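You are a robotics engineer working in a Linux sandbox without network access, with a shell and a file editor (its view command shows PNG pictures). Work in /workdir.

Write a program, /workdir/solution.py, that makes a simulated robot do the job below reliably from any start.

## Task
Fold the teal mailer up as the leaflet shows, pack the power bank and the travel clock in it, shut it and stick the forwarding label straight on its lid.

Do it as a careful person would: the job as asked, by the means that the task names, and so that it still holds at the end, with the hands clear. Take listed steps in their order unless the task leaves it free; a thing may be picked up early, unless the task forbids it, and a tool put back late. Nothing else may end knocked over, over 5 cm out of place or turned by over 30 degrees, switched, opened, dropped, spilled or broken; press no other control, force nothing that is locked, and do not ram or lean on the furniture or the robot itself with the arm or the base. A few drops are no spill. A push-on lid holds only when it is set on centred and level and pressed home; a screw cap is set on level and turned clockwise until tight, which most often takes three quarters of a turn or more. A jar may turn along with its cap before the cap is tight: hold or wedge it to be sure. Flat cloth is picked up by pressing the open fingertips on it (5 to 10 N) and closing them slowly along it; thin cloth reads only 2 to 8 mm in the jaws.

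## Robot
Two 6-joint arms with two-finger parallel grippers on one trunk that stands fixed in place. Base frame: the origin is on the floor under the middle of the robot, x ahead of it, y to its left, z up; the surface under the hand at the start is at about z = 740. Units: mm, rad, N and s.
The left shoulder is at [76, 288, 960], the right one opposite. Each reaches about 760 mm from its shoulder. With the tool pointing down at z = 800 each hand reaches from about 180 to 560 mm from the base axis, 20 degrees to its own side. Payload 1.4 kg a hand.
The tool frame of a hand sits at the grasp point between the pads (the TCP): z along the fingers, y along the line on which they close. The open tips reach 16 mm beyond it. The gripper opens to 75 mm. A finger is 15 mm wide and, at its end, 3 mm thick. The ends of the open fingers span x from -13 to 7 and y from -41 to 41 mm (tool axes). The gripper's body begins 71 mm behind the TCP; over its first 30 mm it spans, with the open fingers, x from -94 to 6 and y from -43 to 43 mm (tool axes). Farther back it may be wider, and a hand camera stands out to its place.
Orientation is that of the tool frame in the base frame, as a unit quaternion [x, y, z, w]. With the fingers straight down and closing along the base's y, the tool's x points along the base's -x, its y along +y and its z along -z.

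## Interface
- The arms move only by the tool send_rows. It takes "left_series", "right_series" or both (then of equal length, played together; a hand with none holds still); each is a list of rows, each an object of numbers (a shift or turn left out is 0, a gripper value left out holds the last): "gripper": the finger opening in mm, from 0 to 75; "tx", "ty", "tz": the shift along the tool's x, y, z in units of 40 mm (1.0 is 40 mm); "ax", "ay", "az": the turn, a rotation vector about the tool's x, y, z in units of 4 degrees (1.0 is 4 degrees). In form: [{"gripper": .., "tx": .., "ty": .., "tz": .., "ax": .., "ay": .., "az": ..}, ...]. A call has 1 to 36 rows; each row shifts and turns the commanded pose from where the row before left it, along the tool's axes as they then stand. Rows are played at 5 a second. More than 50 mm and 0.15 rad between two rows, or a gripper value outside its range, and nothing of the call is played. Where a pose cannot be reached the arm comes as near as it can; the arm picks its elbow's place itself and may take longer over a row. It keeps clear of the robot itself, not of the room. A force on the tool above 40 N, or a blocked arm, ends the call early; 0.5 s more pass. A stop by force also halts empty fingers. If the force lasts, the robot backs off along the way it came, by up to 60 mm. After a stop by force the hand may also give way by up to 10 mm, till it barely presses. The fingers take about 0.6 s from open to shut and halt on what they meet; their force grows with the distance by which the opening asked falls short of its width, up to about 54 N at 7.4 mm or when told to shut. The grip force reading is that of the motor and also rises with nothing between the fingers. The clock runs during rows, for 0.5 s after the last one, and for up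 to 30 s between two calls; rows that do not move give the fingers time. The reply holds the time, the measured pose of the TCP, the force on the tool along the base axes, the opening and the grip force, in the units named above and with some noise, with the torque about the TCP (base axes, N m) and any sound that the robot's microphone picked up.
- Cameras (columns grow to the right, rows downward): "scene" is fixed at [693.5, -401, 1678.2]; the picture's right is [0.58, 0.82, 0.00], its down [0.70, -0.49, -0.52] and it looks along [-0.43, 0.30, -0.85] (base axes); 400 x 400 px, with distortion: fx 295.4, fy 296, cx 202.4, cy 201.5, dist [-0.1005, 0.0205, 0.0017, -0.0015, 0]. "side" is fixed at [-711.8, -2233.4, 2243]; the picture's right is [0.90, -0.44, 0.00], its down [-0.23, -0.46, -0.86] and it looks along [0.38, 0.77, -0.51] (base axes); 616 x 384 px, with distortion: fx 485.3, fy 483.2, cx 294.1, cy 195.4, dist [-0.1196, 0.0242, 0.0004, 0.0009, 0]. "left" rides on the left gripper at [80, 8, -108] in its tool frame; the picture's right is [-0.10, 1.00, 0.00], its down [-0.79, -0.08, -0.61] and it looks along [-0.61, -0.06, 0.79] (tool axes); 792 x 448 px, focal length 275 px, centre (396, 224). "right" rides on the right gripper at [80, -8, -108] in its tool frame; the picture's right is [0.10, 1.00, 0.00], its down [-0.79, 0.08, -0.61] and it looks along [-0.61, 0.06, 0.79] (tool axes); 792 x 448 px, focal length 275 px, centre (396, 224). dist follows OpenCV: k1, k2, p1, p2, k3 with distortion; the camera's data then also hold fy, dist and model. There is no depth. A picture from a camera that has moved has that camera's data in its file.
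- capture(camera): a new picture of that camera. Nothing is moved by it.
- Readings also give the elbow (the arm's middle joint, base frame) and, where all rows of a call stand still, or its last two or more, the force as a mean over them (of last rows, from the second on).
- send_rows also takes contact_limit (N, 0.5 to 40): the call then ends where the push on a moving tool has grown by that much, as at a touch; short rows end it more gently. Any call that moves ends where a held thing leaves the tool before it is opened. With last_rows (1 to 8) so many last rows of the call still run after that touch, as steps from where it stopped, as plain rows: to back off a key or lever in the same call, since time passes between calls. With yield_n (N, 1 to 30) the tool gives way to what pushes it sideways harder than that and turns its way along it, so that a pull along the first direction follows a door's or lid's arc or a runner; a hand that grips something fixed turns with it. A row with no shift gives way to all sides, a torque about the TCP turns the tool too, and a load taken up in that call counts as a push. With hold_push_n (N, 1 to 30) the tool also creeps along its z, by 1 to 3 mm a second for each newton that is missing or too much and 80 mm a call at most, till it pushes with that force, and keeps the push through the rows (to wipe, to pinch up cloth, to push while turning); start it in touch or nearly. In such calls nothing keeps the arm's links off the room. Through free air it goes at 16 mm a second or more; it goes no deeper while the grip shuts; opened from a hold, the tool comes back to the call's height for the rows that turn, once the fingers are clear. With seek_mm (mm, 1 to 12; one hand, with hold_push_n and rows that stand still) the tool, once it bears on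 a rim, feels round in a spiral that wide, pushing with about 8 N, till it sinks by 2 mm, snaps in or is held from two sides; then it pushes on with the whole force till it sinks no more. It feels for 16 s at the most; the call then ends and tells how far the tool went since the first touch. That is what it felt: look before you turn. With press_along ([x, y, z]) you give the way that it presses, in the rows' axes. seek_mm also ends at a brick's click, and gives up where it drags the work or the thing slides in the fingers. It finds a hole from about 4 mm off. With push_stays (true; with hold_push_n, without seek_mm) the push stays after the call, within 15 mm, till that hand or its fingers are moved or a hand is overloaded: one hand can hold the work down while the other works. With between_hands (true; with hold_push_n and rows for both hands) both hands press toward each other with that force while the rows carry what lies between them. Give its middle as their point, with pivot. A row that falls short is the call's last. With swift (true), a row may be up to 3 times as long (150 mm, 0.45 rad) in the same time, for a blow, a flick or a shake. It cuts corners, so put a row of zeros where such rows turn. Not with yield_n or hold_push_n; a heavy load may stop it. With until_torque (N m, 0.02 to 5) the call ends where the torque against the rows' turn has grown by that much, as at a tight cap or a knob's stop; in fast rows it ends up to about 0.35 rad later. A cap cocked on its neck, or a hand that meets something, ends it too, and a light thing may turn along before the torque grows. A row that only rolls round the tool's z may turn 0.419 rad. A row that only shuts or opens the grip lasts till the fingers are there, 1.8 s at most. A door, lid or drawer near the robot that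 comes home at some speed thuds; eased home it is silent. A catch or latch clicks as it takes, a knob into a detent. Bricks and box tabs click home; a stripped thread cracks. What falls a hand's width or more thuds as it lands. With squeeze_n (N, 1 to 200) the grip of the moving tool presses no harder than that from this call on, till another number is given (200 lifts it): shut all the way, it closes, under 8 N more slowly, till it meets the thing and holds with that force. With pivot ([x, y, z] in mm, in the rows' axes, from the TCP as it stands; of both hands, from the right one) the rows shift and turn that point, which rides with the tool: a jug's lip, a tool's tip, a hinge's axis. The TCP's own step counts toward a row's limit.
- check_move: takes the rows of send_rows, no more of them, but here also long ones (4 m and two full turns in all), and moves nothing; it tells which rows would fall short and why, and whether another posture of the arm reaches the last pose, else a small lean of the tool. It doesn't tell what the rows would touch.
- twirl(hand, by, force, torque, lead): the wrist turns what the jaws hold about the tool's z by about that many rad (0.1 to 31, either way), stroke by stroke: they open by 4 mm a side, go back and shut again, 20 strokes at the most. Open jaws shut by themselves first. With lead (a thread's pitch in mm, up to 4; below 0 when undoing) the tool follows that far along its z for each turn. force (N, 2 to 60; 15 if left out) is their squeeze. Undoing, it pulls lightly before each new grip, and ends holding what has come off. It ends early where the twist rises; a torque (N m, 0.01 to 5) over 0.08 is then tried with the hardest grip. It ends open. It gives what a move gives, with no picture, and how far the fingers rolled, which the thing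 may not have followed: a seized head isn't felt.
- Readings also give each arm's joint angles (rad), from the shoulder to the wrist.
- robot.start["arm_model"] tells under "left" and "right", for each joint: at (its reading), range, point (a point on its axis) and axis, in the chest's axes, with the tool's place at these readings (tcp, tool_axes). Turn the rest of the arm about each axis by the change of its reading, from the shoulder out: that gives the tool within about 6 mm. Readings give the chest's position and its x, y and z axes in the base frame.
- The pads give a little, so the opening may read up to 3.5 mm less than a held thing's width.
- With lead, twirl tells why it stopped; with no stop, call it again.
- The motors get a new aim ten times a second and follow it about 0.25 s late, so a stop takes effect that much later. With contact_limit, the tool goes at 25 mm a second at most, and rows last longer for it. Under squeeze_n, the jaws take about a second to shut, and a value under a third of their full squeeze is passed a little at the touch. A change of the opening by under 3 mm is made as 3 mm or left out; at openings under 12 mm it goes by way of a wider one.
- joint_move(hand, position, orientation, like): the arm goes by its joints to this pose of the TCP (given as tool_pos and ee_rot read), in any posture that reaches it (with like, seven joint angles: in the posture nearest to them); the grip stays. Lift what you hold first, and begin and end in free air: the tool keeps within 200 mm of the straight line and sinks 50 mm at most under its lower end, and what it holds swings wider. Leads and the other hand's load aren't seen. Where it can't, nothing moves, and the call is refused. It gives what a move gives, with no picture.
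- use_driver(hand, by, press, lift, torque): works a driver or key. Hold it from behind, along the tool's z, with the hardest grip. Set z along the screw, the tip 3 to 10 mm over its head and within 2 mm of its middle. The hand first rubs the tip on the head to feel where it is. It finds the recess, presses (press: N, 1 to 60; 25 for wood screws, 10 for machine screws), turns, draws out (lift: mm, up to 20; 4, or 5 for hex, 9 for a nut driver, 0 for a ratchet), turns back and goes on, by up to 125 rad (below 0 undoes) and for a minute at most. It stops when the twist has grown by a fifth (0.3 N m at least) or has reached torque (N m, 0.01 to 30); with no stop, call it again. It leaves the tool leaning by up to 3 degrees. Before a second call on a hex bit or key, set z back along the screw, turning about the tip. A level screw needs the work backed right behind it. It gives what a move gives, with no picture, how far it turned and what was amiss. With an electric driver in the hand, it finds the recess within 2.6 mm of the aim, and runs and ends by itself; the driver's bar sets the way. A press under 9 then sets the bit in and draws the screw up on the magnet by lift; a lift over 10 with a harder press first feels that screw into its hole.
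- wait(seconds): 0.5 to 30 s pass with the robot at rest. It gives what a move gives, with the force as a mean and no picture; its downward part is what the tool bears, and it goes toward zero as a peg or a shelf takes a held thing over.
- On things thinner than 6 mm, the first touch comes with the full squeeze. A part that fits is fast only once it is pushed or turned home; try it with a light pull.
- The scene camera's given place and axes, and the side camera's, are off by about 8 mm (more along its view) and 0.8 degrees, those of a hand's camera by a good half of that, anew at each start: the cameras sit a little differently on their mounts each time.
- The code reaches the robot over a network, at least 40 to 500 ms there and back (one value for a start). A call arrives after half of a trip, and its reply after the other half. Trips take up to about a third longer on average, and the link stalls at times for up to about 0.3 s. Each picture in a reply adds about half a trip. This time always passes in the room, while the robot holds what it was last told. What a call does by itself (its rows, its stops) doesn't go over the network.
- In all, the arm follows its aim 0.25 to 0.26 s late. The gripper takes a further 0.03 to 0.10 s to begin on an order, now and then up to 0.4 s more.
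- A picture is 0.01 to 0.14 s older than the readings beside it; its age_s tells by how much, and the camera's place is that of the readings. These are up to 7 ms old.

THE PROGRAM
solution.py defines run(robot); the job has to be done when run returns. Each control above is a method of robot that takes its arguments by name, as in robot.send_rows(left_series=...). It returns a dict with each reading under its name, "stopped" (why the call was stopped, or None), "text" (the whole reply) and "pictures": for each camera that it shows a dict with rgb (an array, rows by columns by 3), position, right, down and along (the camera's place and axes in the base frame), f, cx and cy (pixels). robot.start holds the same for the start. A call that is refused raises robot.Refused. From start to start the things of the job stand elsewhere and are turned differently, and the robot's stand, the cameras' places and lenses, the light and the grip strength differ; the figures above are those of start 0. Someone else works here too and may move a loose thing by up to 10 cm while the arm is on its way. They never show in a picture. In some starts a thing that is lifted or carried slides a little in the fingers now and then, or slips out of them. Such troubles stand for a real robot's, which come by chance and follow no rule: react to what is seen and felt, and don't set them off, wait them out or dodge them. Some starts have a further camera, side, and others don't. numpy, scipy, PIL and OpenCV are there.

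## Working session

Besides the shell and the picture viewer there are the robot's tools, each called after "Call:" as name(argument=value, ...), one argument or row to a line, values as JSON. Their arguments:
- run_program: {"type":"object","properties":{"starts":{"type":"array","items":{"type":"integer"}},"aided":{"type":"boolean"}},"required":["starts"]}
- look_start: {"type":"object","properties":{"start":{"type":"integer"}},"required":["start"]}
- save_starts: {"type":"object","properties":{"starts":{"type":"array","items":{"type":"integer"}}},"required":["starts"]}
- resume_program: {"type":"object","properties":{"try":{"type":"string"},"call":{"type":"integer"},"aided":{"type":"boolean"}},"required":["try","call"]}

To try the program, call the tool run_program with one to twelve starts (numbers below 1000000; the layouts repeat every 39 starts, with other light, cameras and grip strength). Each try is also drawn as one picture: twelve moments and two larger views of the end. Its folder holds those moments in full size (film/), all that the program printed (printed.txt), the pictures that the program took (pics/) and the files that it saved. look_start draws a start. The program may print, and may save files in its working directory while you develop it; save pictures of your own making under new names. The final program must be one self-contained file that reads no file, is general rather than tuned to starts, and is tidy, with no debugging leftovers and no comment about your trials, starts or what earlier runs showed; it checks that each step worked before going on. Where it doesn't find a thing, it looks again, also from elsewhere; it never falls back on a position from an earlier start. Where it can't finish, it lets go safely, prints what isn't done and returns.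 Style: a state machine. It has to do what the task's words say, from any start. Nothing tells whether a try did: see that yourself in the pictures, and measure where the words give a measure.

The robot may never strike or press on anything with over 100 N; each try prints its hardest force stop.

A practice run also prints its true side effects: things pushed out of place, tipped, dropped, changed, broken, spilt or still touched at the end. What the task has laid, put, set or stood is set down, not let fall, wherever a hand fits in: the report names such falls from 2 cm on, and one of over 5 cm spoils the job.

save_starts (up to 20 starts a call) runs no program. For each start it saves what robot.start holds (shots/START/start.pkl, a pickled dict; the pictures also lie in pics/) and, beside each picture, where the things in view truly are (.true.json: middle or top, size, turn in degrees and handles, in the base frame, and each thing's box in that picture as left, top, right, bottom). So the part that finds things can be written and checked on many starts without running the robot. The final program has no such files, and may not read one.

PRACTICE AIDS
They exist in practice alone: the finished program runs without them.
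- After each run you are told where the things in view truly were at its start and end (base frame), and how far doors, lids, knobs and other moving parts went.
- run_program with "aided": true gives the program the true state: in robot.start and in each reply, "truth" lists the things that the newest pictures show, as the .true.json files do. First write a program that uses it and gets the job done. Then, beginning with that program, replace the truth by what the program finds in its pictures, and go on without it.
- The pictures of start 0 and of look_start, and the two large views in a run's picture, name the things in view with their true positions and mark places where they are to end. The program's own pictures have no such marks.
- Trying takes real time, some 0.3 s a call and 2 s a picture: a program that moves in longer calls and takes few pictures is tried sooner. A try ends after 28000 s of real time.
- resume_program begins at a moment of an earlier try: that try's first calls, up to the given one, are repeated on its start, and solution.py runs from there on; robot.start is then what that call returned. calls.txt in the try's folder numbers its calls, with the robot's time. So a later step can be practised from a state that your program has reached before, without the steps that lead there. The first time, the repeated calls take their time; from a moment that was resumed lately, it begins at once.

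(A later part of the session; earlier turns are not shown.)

```bash
cd /workdir; cat src/strokes.py
```

```text
# ---------------------------------------------------------------- strokes
#
# Most strokes are laid out in a crease's frame: x out along the unfolded panel, y along the crease, z the way
# it folds. The fingers close across the crease. 'side' is the end of the crease that the camera faces, 'lean'
# tilts the hand toward its camera, 'roll' tilts it the way the panel folds.

LENGTH = {'outer': WALL, 'front': FRONT_END - FLOOR_Y, 'front_ear': 50.6, 'back_ear': 50.6, 'wing': 53.0, 'inner': INNER_END - INNER_X, 'tuck': TUCK_END - TUCK_Y}


def side_panels(end):
    return [name + end for name in ('outer', 'top', 'inner', 'front_ear', 'back_ear')]


def across(side, lean, roll):
    return rot_y(-roll) @ pointing(-UP, vectors(0, side, 0)) @ rot_y(-lean)


def fingertip(lean, offset=0.0):
    """The tool point that touches first when the hand leans; offset picks a finger."""
    return vectors(np.clip(0.4 * lean, -4, 4), offset, 16)


def pinch_stroke(name, push=14, length=None, gap=6, inward=0.2):
    """One fingertip pins the card behind a crease, the other catches the flap's edge, and the hand rolls it up."""
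    length = length or LENGTH[name.rstrip('RL')]
    inside = WIDE - length - gap

    def build(shape, side, lean, roll, along):
        crease, start = BLANK.crease(name, shape), shape[BLANK.index[name]]
        touches = (name, BLANK.names[BLANK.parent[BLANK.index[name]]])

        def leg(rolls, heights, opening, angles, press=0.0, inward=0.0):
            point = fingertip(lean, -side * opening / 2)
            poses = crease @ placed(across(side, lean, rolls), vectors(-inside, along, heights), point)
            return Leg(poses, opening, BLANK.changed(shape, **{name: angles}), fingertip(lean, -side * 28), touches,
                       push * press, -UP - inward * crease[:3, 0])
        steps = np.array([0.5, 1, 1, 0.7, 0.4])
        return 0.05 * np.abs(lean - 10) + 0.25 * (55 - roll), {
            'near': leg(-2.4, np.array([55, 9]), WIDE, start),
            'press': leg(-2.4, np.array([5, 1, -2, -2, 0, 0, 0]), WIDE, start, np.array([0, 0, 0, 0, 0.3, 0.65, 1])),
            'shut': leg(-2.4, np.array([0]), length + inside, start, 1, inward),
            'roll': leg(roll * steps, 0, length + inside - 2, 45 * steps, 1, inward),
            'open': leg(0.4 * roll, np.array([0]), WIDE, 20, 0.7),
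            'leave': leg(roll * np.array([0.4, 0.2]), np.array([25, 60]), WIDE, 20)}
    return build


def hold_stroke(panels, at):
    """Both open fingertips press flat panels to the table."""
    def build(shape, x, y, facing, lean, opening=50.0):
        R = rot_z(facing) @ across(1, lean, 0)
        shape = BLANK.changed(shape, **dict.fromkeys(panels, 0.0))

        def leg(heights, press):
            poses = placed(R, vectors(at[0] + x, at[1] + y, heights), fingertip(lean))
            return Leg(poses, opening, shape, fingertip(lean), panels, press)
        return 0.04 * np.abs(lean - 10), {
            'near': leg(np.array([50, 12]), 0), 'press': leg(np.array([4, 0, 0, 0]), np.array([0, 4, 8, 10]))}
    return build


def held(name, lean, side, along, depth, angles):
    """The tool's frame, in a crease's frame, with a flap between its fingers."""
    reach = LENGTH[name.rstrip('RL')] - depth
    return placed(across(side, lean, angles - 90), vectors(reach * cos(angles), along, reach * sin(angles)), fingertip(lean))


def bite_legs(name, shape, side, lean, along, slope, aloft=False):
    """The fingers come down a slope, one under a raised flap and one over it, and shut. Also gives their depth."""
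    length, crease, start = LENGTH[name.rstrip('RL')], BLANK.crease(name, shape), shape[BLANK.index[name]]
    R, point = across(side, lean, slope - 90), fingertip(lean)
    depth = 22.0 if aloft else np.minimum(24, (length * sin(start) - 4.0) / sin(slope))
    opening = 54.0 if aloft else 36.0
    aside = opening / 2 - (27 if name == 'tuck' else 6 if aloft else np.clip((start - 10) / 4, 2, 16))
    u = length * cos(start) - depth * cos(slope) - aside * sin(slope)
    z = length * sin(start) - depth * sin(slope) + aside * cos(slope)
    way = np.array([60, 34])
    outside = (u + way * cos(slope), z + way * sin(slope)) if start > 30 or aloft else (u + 26, z + np.array([40, 0]))
    return depth, {
        'near': Leg(crease @ placed(R, vectors(outside[0], along, outside[1]), point), opening, shape),
        'in': Leg(crease @ placed(R, vectors(u, along, z), point), opening, shape, touches=(name,)),
        'shut': Leg(crease @ held(name, lean, side, along, depth, slope), 0.0, shape, touches=(name,))}


def wall_stroke(ear, end=156, rest=92, aloft=False, push=16):
    """A hand takes an ear by its faces, and by it folds the ear's wall right over and back upright."""
    wall = ear.split('_')[0]

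    def build(shape, side, lean, along, slope, middle, last):
        depth, legs = bite_legs(ear, shape, side, lean, along, slope, aloft)

        def leg(angles, opening=0.0, back=0.0, press=0.0):
            bends = middle + np.where(angles < 90, slope - middle, 1.1 * (middle - last)) * cos(angles)
            poses = BLANK.crease(ear, BLANK.changed(shape, **{wall: angles})) @ held(ear, lean, side, along, depth, bends)
            return Leg(poses @ frame(None, -np.reshape(back, (-1, 1)) * UP), opening,
                       BLANK.changed(shape, **{wall: angles, ear: bends}), touches=(ear,), press=press)
        legs.update(over=leg(np.linspace(14, end, 10), press=np.linspace(1, 4, 10)),
                    iron=leg(np.full(3, end), press=push * np.array([0.5, 0.8, 1])),
                    back=leg(np.linspace(end - 16, rest, 4), press=np.linspace(5, 1, 4)),
                    leave=leg(np.array([rest, rest]), 36.0, [15, 50]))
        return 0.08 * np.abs(slope - 35) + 0.05 * np.abs(last), legs
    return build


def flap_stroke(name, end=154, push=16):
    """A hand takes a raised flap by its faces, folds it right over and brings it back upright."""
    def build(shape, side, lean, along, slope):
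        depth, legs = bite_legs(name, shape, side, lean, along, slope)

        def leg(angles, opening=0.0, back=0.0, press=0.0):
            poses = BLANK.crease(name, shape) @ held(name, lean, side, along, depth, angles)
            return Leg(poses @ frame(None, -np.reshape(back, (-1, 1)) * UP), opening,
                       BLANK.changed(shape, **{name: angles}), touches=(name,), press=press)
        legs.update(over=leg(np.linspace(70, end, 6), press=np.linspace(1, 4, 6)),
                    iron=leg(np.full(3, end), press=push * np.array([0.5, 0.8, 1])),
                    back=leg(np.linspace(end - 16, 92, 4), press=np.linspace(5, 1, 4)),
                    leave=leg(np.array([90, 90]), 36.0, [15, 50]))
        return 0.08 * np.abs(slope - 35) + 0.05 * np.abs(lean), legs
    return build


def clamp_stroke(name, push=7.0):
    """A hand takes a standing panel, or a rolled side, by its faces."""
    rolled = name.startswith('outer')
    layers, touches = (3.4, side_panels(name[-1])) if rolled else (0.0, (name,))

    def build(shape, side, lean, along):
        grip = BLANK.crease(name, shape) @ frame(None, (-layers, 0, 0)) @ held(name, lean, side, along, 24, shape[BLANK.index[name]])

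        def leg(back, opening, press=0.0):
            return Leg(grip @ frame(None, -np.reshape(back, (-1, 1)) * UP), opening, shape, touches=touches, press=press)
        return 0.05 * np.abs(lean - 10), {
            'near': leg([70, 42], 30.0), 'in': leg([0], 30.0), 'press': leg([0], 0.0, push)}
    return build


def poke_stroke(name, radius, push, end=158, sink=0.0, rest=78):
    """The shut fingertips push a flap right over, and let it come back."""
    point = np.array([0, 0, 12.0])

    def build(shape, up, along, lean, twist, first, last):
        crease, start = BLANK.crease(name, shape), shape[BLANK.index[name]]

        def leg(angles, gap, press=0.0, back=0.0):
            slopes = first + (last - first) * np.clip(angles / 130, 0, 1)
            R = across(up, lean, slopes - 90) @ rot_z(twist)
            place = vectors(radius * cos(angles) + gap * sin(angles), along, radius * sin(angles) - gap * cos(angles))
            way = rotate(crease[:3, :3], vectors(-sin(angles), 0, cos(angles))) - sink * np.clip(angles / 45 - 1.5, 0, 1)[:, None] * UP
            poses = crease @ placed(R, place, point) @ frame(None, -np.reshape(back, (-1, 1)) * UP)
            return Leg(poses, 0.0, BLANK.changed(shape, **{name: angles}), point, (name,), press, way)
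        over, back = np.linspace(start, end, 9), np.linspace(end - 18, rest, 4)
        return 0.05 * np.abs(first + 35) + 0.04 * np.abs(last - 45) + 0.06 * np.abs(lean - 35), {
            'near': leg(np.array([start, start]), np.array([20, 14]), back=[45, 0]),
            'over': leg(over, 6, push * np.clip((over - start) / 25, 0, 1)),
            'back': leg(back, 6, push * (back - rest) / 70),
            'leave': leg(np.array([rest, rest]), 14, back=[5, 55])}
    return build


def roll_stroke(end, moment=160.0):
    """One fingertip rolls a side up and over; the other finger backs the outer wall, and the two shut on it."""
    panels = [name + end for name in ('outer', 'top', 'inner')]

    def build(shape, side, lean, along, first):
        crease = BLANK.crease(panels[0], shape)

        def leg(outer, top, inner, radius, slopes, load=0.0, drag=0.0, back=0.0, opening=None):
            outer, top, inner, radius, slopes = (np.asarray(v, float) for v in (outer, top, inner, radius, slopes))
            shapes, flap = BLANK.changed(shape, **dict(zip(panels, (outer, top, inner)))), outer + top + inner
            u = WALL * cos(outer) + 7 * cos(outer + top) + radius * cos(flap) + 3 * sin(flap)
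            z = WALL * sin(outer) + 7 * sin(outer + top) + radius * sin(flap) - 3 * cos(flap)
            if opening is None:
                opening = np.where(flap > 140, (6 - u) / sin(slopes), np.clip(z - 25, 4, 50))
            point = fingertip(lean, -side * opening / 2)
            poses = crease @ placed(across(side, lean, slopes - 90), vectors(u, along, z), point)
            lever = np.where(top > 25, radius + 7 * (inner < 20), np.hypot(u, z))
            way = vectors(-sin(flap) * (flap < 180), 0, cos(flap)) + drag * vectors(cos(flap), 0, sin(flap))
            return Leg(poses @ frame(None, -np.reshape(back, (-1, 1)) * UP), opening, shapes, fingertip(lean), panels,
                       load * moment / lever, rotate(crease[:3, :3], way))
        rise = np.array([12, 24, 38, 52, 66, 80, 90, 90])
        return 0.06 * np.abs(lean - 20) + 0.2 * np.abs(first - 35), {
            'near': leg([5, 5], 0, 0, 44, first, back=[70, 30]),
            'up': leg(rise, [0, 0, 2, 4, 6, 7, 8, 30], [0, 0, 2, 4, 6, 6, 6, 8], [44, 44, 44, 42, 40, 38, 36, 34],
                      first + (58 - first) * np.clip(rise / 45 - 1, 0, 1), load=1),
            'over': leg(90, [50, 70, 88, 90], [10, 12, 16, 32], 33, [58, 62, 68, 74], load=1),
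            'down': leg(90, 90, [48, 62, 74], [36, 40, 44], [82, 90, 90], load=1, drag=1),
            'shut': leg(90, 90, [88], 48, 90),
            'leave': leg([90, 90], 90, 88, 48, 90, back=[0, 75], opening=30.0)}
    return build


def ear_clamp(ear, push=7.0, upright=88.0):
    """A hand takes a folded ear from above, and by it holds the ear's wall upright."""
    wall = ear.split('_')[0]
    up = 1 if ear in ('back_earR', 'front_earL') else -1

    def build(shape, lean, depth):
        def leg(shape, back, opening, press=0.0):
            grip = held(ear, lean - 90, -up, up * (FLOOR_Y + 27), depth, shape[BLANK.index[ear]])
            poses = BLANK.crease(ear, shape) @ grip @ frame(None, -np.reshape(back, (-1, 1)) * UP)
            return Leg(poses, opening, shape, touches=('front_ear' + ear[-1], 'back_ear' + ear[-1]), press=press)
        return 0.05 * np.abs(lean - 25), {
            'near': leg(shape, [85, 50], 36.0), 'in': leg(shape, [0], 36.0),
            'press': leg(BLANK.changed(shape, **{wall: upright, ear: 90.0}), [0], 0.0, push)}
    return build


def nudge_stroke(end, radius=125.0, upright=95.0):
    """The shut fingertips push the back wall upright, from behind a wing."""
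    point, s = np.array([0, 0, 12.0]), 1 if end == 'R' else -1

    def build(shape, lean, slope, twist):
        crease, start = BLANK.crease('back', shape), shape[BLANK.index['back']]

        def leg(angles, gap, back=0.0):
            angles = np.asarray(angles, float)
            place = vectors(radius * cos(angles) + gap * sin(angles), -s * 108, radius * sin(angles) - gap * cos(angles))
            poses = crease @ placed(across(-s, lean, slope - 90) @ rot_z(twist), place, point)
            return Leg(poses @ frame(None, -np.reshape(back, (-1, 1)) * UP), 0.0, BLANK.changed(shape, back=angles),
                       point, ('wing' + end,))
        return 0.05 * np.abs(slope - 50), {
            'near': leg([start, start], 20, [50, 0]), 'push': leg(np.linspace(start, upright, 4), 6),
            'leave': leg([84, 84], 20, [0, 50])}
    return build


def seat_stroke(end, push=20.0):
    """The fingertips press across a rolled side's ridge, so that its tabs go home."""
    def build(shape, facing, tilt, along):
        R = rot_x(tilt) @ rot_z(facing) @ across(1, 0, 0)

        def leg(heights, press=0.0):
            poses = placed(R, vectors(SIGN[end] * (FLOOR_X - 5), along, heights), TIP_END)
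            return Leg(poses, 0.0, shape, TIP_END, side_panels(end), press)
        return 0.05 * np.abs(tilt) + 0.05 * np.abs(along), {
            'near': leg(np.array([115, 74])), 'press': leg(np.array([63, 63, 63, 63]), push * np.array([0, 0.3, 0.7, 1]))}
    return build


def thing_stroke(pose, half, slack=20.0):
    """A hand takes a flat thing across its width, or sets it down; the pose is that of its underside."""
    def build(shape, facing, lean, tilt, skew, along):
        R = rot_z(skew) @ rot_y(tilt) @ across(facing, lean, 0)
        opening = np.minimum(2 * half[0] + slack + 0.8 * np.abs(skew), WIDE)
        grip = pose @ placed(R, vectors(0, along - 4 * facing * sin(lean), 3 + (half[0] + 6) * np.abs(sin(tilt))), fingertip(lean))

        def leg(heights, opening):
            return Leg(frame(None, np.reshape(heights, (-1, 1)) * UP) @ grip, opening, shape, fingertip(lean))
        return 0.05 * np.abs(lean - 25) + 0.6 * np.abs(tilt) + 0.3 * np.abs(skew) + 0.1 * np.abs(along), {
            'near': leg([85, 30], opening), 'in': leg([0], opening)}
    return build


def tuck_stroke(end=105.0):
    """A hand takes the tuck flap by its faces and folds it forward while the lid leans back."""
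    def build(shape, side, lean, along, slope, back):
        depth, legs = bite_legs('tuck', shape, side, lean, along, slope, aloft=True)

        def leg(lids, tucks, opening=0.0, away=0.0, press=0.0):
            both = BLANK.changed(shape, lid=lids, tuck=tucks)
            poses = BLANK.crease('tuck', both) @ held('tuck', lean, side, along, depth, tucks)
            return Leg(poses @ frame(None, -np.reshape(away, (-1, 1)) * UP), opening, both, touches=('tuck',), press=press)
        t = np.linspace(0.25, 1, 4)
        legs.update(over=leg(-back * t, slope + (end - slope) * t, press=5),
                    back=leg(-back * (1 - t), end * (1 - 0.45 * t), press=4 * (1 - t)),
                    leave=leg(0 * back, np.full(2, 0.55 * end), 36.0, [15, 50]))
        return 0.05 * np.abs(lean) + 0.2 * back, legs
    return build


def curl_stroke(name, radius, push, rest=90):
    """One fingertip rolls a flap over; the other gets behind the panel that bears it, and the two shut on both."""
    touches = (name, 'lid', 'tuck')

    def build(shape, side, lean, along, first, last):
        crease, start = BLANK.crease(name, shape), shape[BLANK.index[name]]

        def leg(angles, gap, press=0.0, back=0.0):
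            angles = np.asarray(angles, float)
            slopes = first + (last - first) * np.clip(angles / 130, 0, 1)
            reach = np.interp(angles, [20, 80], [radius + 8, radius])
            u, z = reach * cos(angles) + gap * sin(angles), reach * sin(angles) - gap * cos(angles)
            opening = np.interp(angles, [95, 140, 180], [radius + 22, radius * sin(140) + 6, 0]) + 4 * (angles > 165)
            poses = crease @ placed(across(side, lean, slopes - 90), vectors(u, along, z), fingertip(lean, -side * opening / 2))
            way = rotate(crease[:3, :3], vectors(-sin(angles), 0, cos(angles) * (angles < 90)))
            return Leg(poses @ frame(None, -np.reshape(back, (-1, 1)) * UP), opening, BLANK.changed(shape, **{name: angles}),
                       fingertip(lean), touches, press, way)
        over, back = np.linspace(start, 145, 8), np.linspace(150, rest, 4)
        return 0.05 * np.abs(first + 20) + 0.2 * np.abs(last) + 0.04 * np.abs(np.abs(lean) - 30), {
            'near': leg([start, start], np.array([20, 14]), back=[45, 0]),
            'over': leg(over, 3, push * np.clip((over - start) / 25, 0, 1)),
            'shut': leg([160, 172], 2),
            'back': leg(back, 3, push * (back - rest) / 70),
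            'leave': leg([rest, rest], 14, back=[5, 55])}
    return build


def close_stroke(bend=111.0, radius=39.0, behind=50.0):
    """One finger bends the tuck in and the other lowers the lid, till the tuck is behind the front wall; then it presses."""
    chord = radius * cos(bend) + CARD / 2 * sin(bend) + behind, radius * sin(bend) + CARD / 2 * (1 - cos(bend))
    span, pitch = np.hypot(*chord), np.degrees(np.arctan2(*chord))

    def build(shape, side, lean, along):
        def leg(lids, tucks, pitches, opening, place, finger, inward=0.0, down=0.0, back=0.0):
            lids, tucks = np.broadcast_arrays(np.asarray(lids, float), np.asarray(tucks, float))
            both, opening = BLANK.changed(shape, lid=lids, tuck=tucks), np.asarray(opening, float)
            R, crease = across(side, lean, -90 - np.asarray(pitches)), BLANK.crease('tuck', both)
            poses = crease @ placed(R, vectors(place[0], along, place[1]), fingertip(lean, finger * side * opening / 2))
            way = rotate(crease[..., :3, :3], vectors(-np.asarray(inward), 0, down))
            return Leg(poses @ frame(None, -np.reshape(back, (-1, 1)) * UP), opening, both, fingertip(lean), ('lid', 'tuck'), 1.0, way)

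        def on_tuck(lids, tucks, gap=CARD / 2, **rest):
            tucks = np.asarray(tucks, float)
            place = radius * cos(tucks) + gap * sin(tucks), radius * sin(tucks) - gap * cos(tucks)
            opening = span + 0.45 * (bend - np.maximum(tucks, 92))
            return leg(lids, tucks, np.interp(tucks, [45, 100], [0, pitch]), opening, place, -1, **rest)

        def on_lid(lids, pitches, opening, **rest):
            return leg(lids, 90.0, pitches, opening, (-behind, -CARD / 2), 1, **rest)
        lid, tuck = shape[BLANK.index['lid']], shape[BLANK.index['tuck']]
        return 0.05 * np.abs(lean) + 0.05 * np.abs(along), {
            'near': on_tuck(lid, [tuck, tuck], np.array([14, 10]), back=[50, 0]),
            'over': on_tuck(lid + np.linspace(0, 12, 5), np.linspace(tuck, 96, 5), inward=[0, 1.5, 3.5, 5, 5], down=[0, 0.5, 0.5, 0, -0.5]),
            'shut': on_tuck(lid + 14, [(96 + bend) / 2, bend], inward=4.5),
            'swing': on_tuck(np.linspace(lid + 14, 50, 4)[1:], np.full(3, bend), inward=[4, 3.5, 3], down=1.2),
            'lower': on_tuck([56, 63, 69], np.full(3, bend), inward=3, down=1.2),
            'press': on_lid([71, 74, 82, 92, 92], [58, 72, 80, 80, 80], [span, span + 6, 72, 72, 72], inward=[1.5, 0, 0, 0, 0], down=[3, 3.5, 4, 5, 8]),
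            'leave': on_lid([90, 90], 80, 72, back=[12, 70])}
    return build


LABEL = np.array([35.0, 50.0])
CORNER, OVERHANG = (15.0, 44.0), 24.0
LID_TOP = WALL + CARD / 2


def label_grip(side, lean, slope, place):
    return placed(across(side, lean, slope - 90), place, fingertip(lean))


def peel_stroke(edge):
    """A hand takes the label by an overhanging corner and peels it off; edge is that edge's frame, x pointing off it."""
    def build(shape, side, lean, slope):
        def leg(slopes, out, up, opening, pull=0.0):
            poses = edge @ label_grip(side, lean, slopes, vectors(out, -side * CORNER[1], up))
            return Leg(poses, opening, shape, fingertip(lean), press=pull, way=edge[:3, :3] @ vectors(cos(70), 0, sin(70)))
        way, slopes = np.array([70, 32]), np.maximum(slope, [40, 55, 55])
        strip = OVERHANG - CORNER[0]
        return 0.3 * (slope - 20) + 0.1 * np.abs(lean), {
            'near': leg(slope, way * cos(slope) - CORNER[0], way * sin(slope), 44.0),
            'in': leg(slope, np.array([-CORNER[0]]), 0, 44.0),
            'peel': leg(slopes, strip * cos(slopes) - OVERHANG, strip * sin(slopes), 0.0, np.array([3, 5, 6])),
            'lift': leg(55, np.array([-14, -10, -4, 5]), np.array([25, 50, 80, 115]), 0.0, np.array([5, 4, 2, 0]))}
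    return build


def lay_stroke(x):
    """A hand lays the label on the lid, far edge first, and draws its finger out from under it."""
    free = 2 * LABEL[0] - CORNER[0]

    def build(shape, facing, side, lean, slope):
        far = frame(rot_z(facing), (x, 2, LID_TOP)) @ frame(None, (-LABEL[0], 0, 0))

        def leg(out, up, opening):
            poses = far @ label_grip(side, lean, slope, vectors(out, -side * CORNER[1], up))
            return Leg(poses, opening, shape, fingertip(lean), ('lid', 'tuck', 'back', 'front', 'topR', 'topL', 'outerR', 'outerL', 'innerR', 'innerL', 'wingR', 'wingL'))
        down = slope * np.array([1, 0.7, 0.4, 0])
        return 0.3 * (slope - 20), {
            'near': leg(free * cos(slope), free * sin(slope) + np.array([45, 14]), 0.0),
            'down': leg(free * cos(down), np.maximum(free * sin(down), 4), 0.0),
            'out': leg(free + np.array([2, 20, 45, 60]), np.array([7, 7, 12, 45]), 10.0)}
    return build


def dab_stroke(place, push=8.0, opening=0.0):
    """The fingertips press on a place of the shut lid."""
    def build(shape, facing, lean):
        def leg(heights, press=0.0):
            poses = placed(rot_z(facing) @ across(1, lean, 0), vectors(place[0], place[1], LID_TOP + heights), fingertip(lean))
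            return Leg(poses, opening, shape, fingertip(lean), ('lid', 'tuck', 'wingR', 'wingL'), press)
        return 0.05 * np.abs(lean - 10), {
            'near': leg(np.array([50, 12])), 'press': leg(np.array([4, 0, 0, 0]), push * np.array([0, 0.4, 0.8, 1]))}
    return build
```

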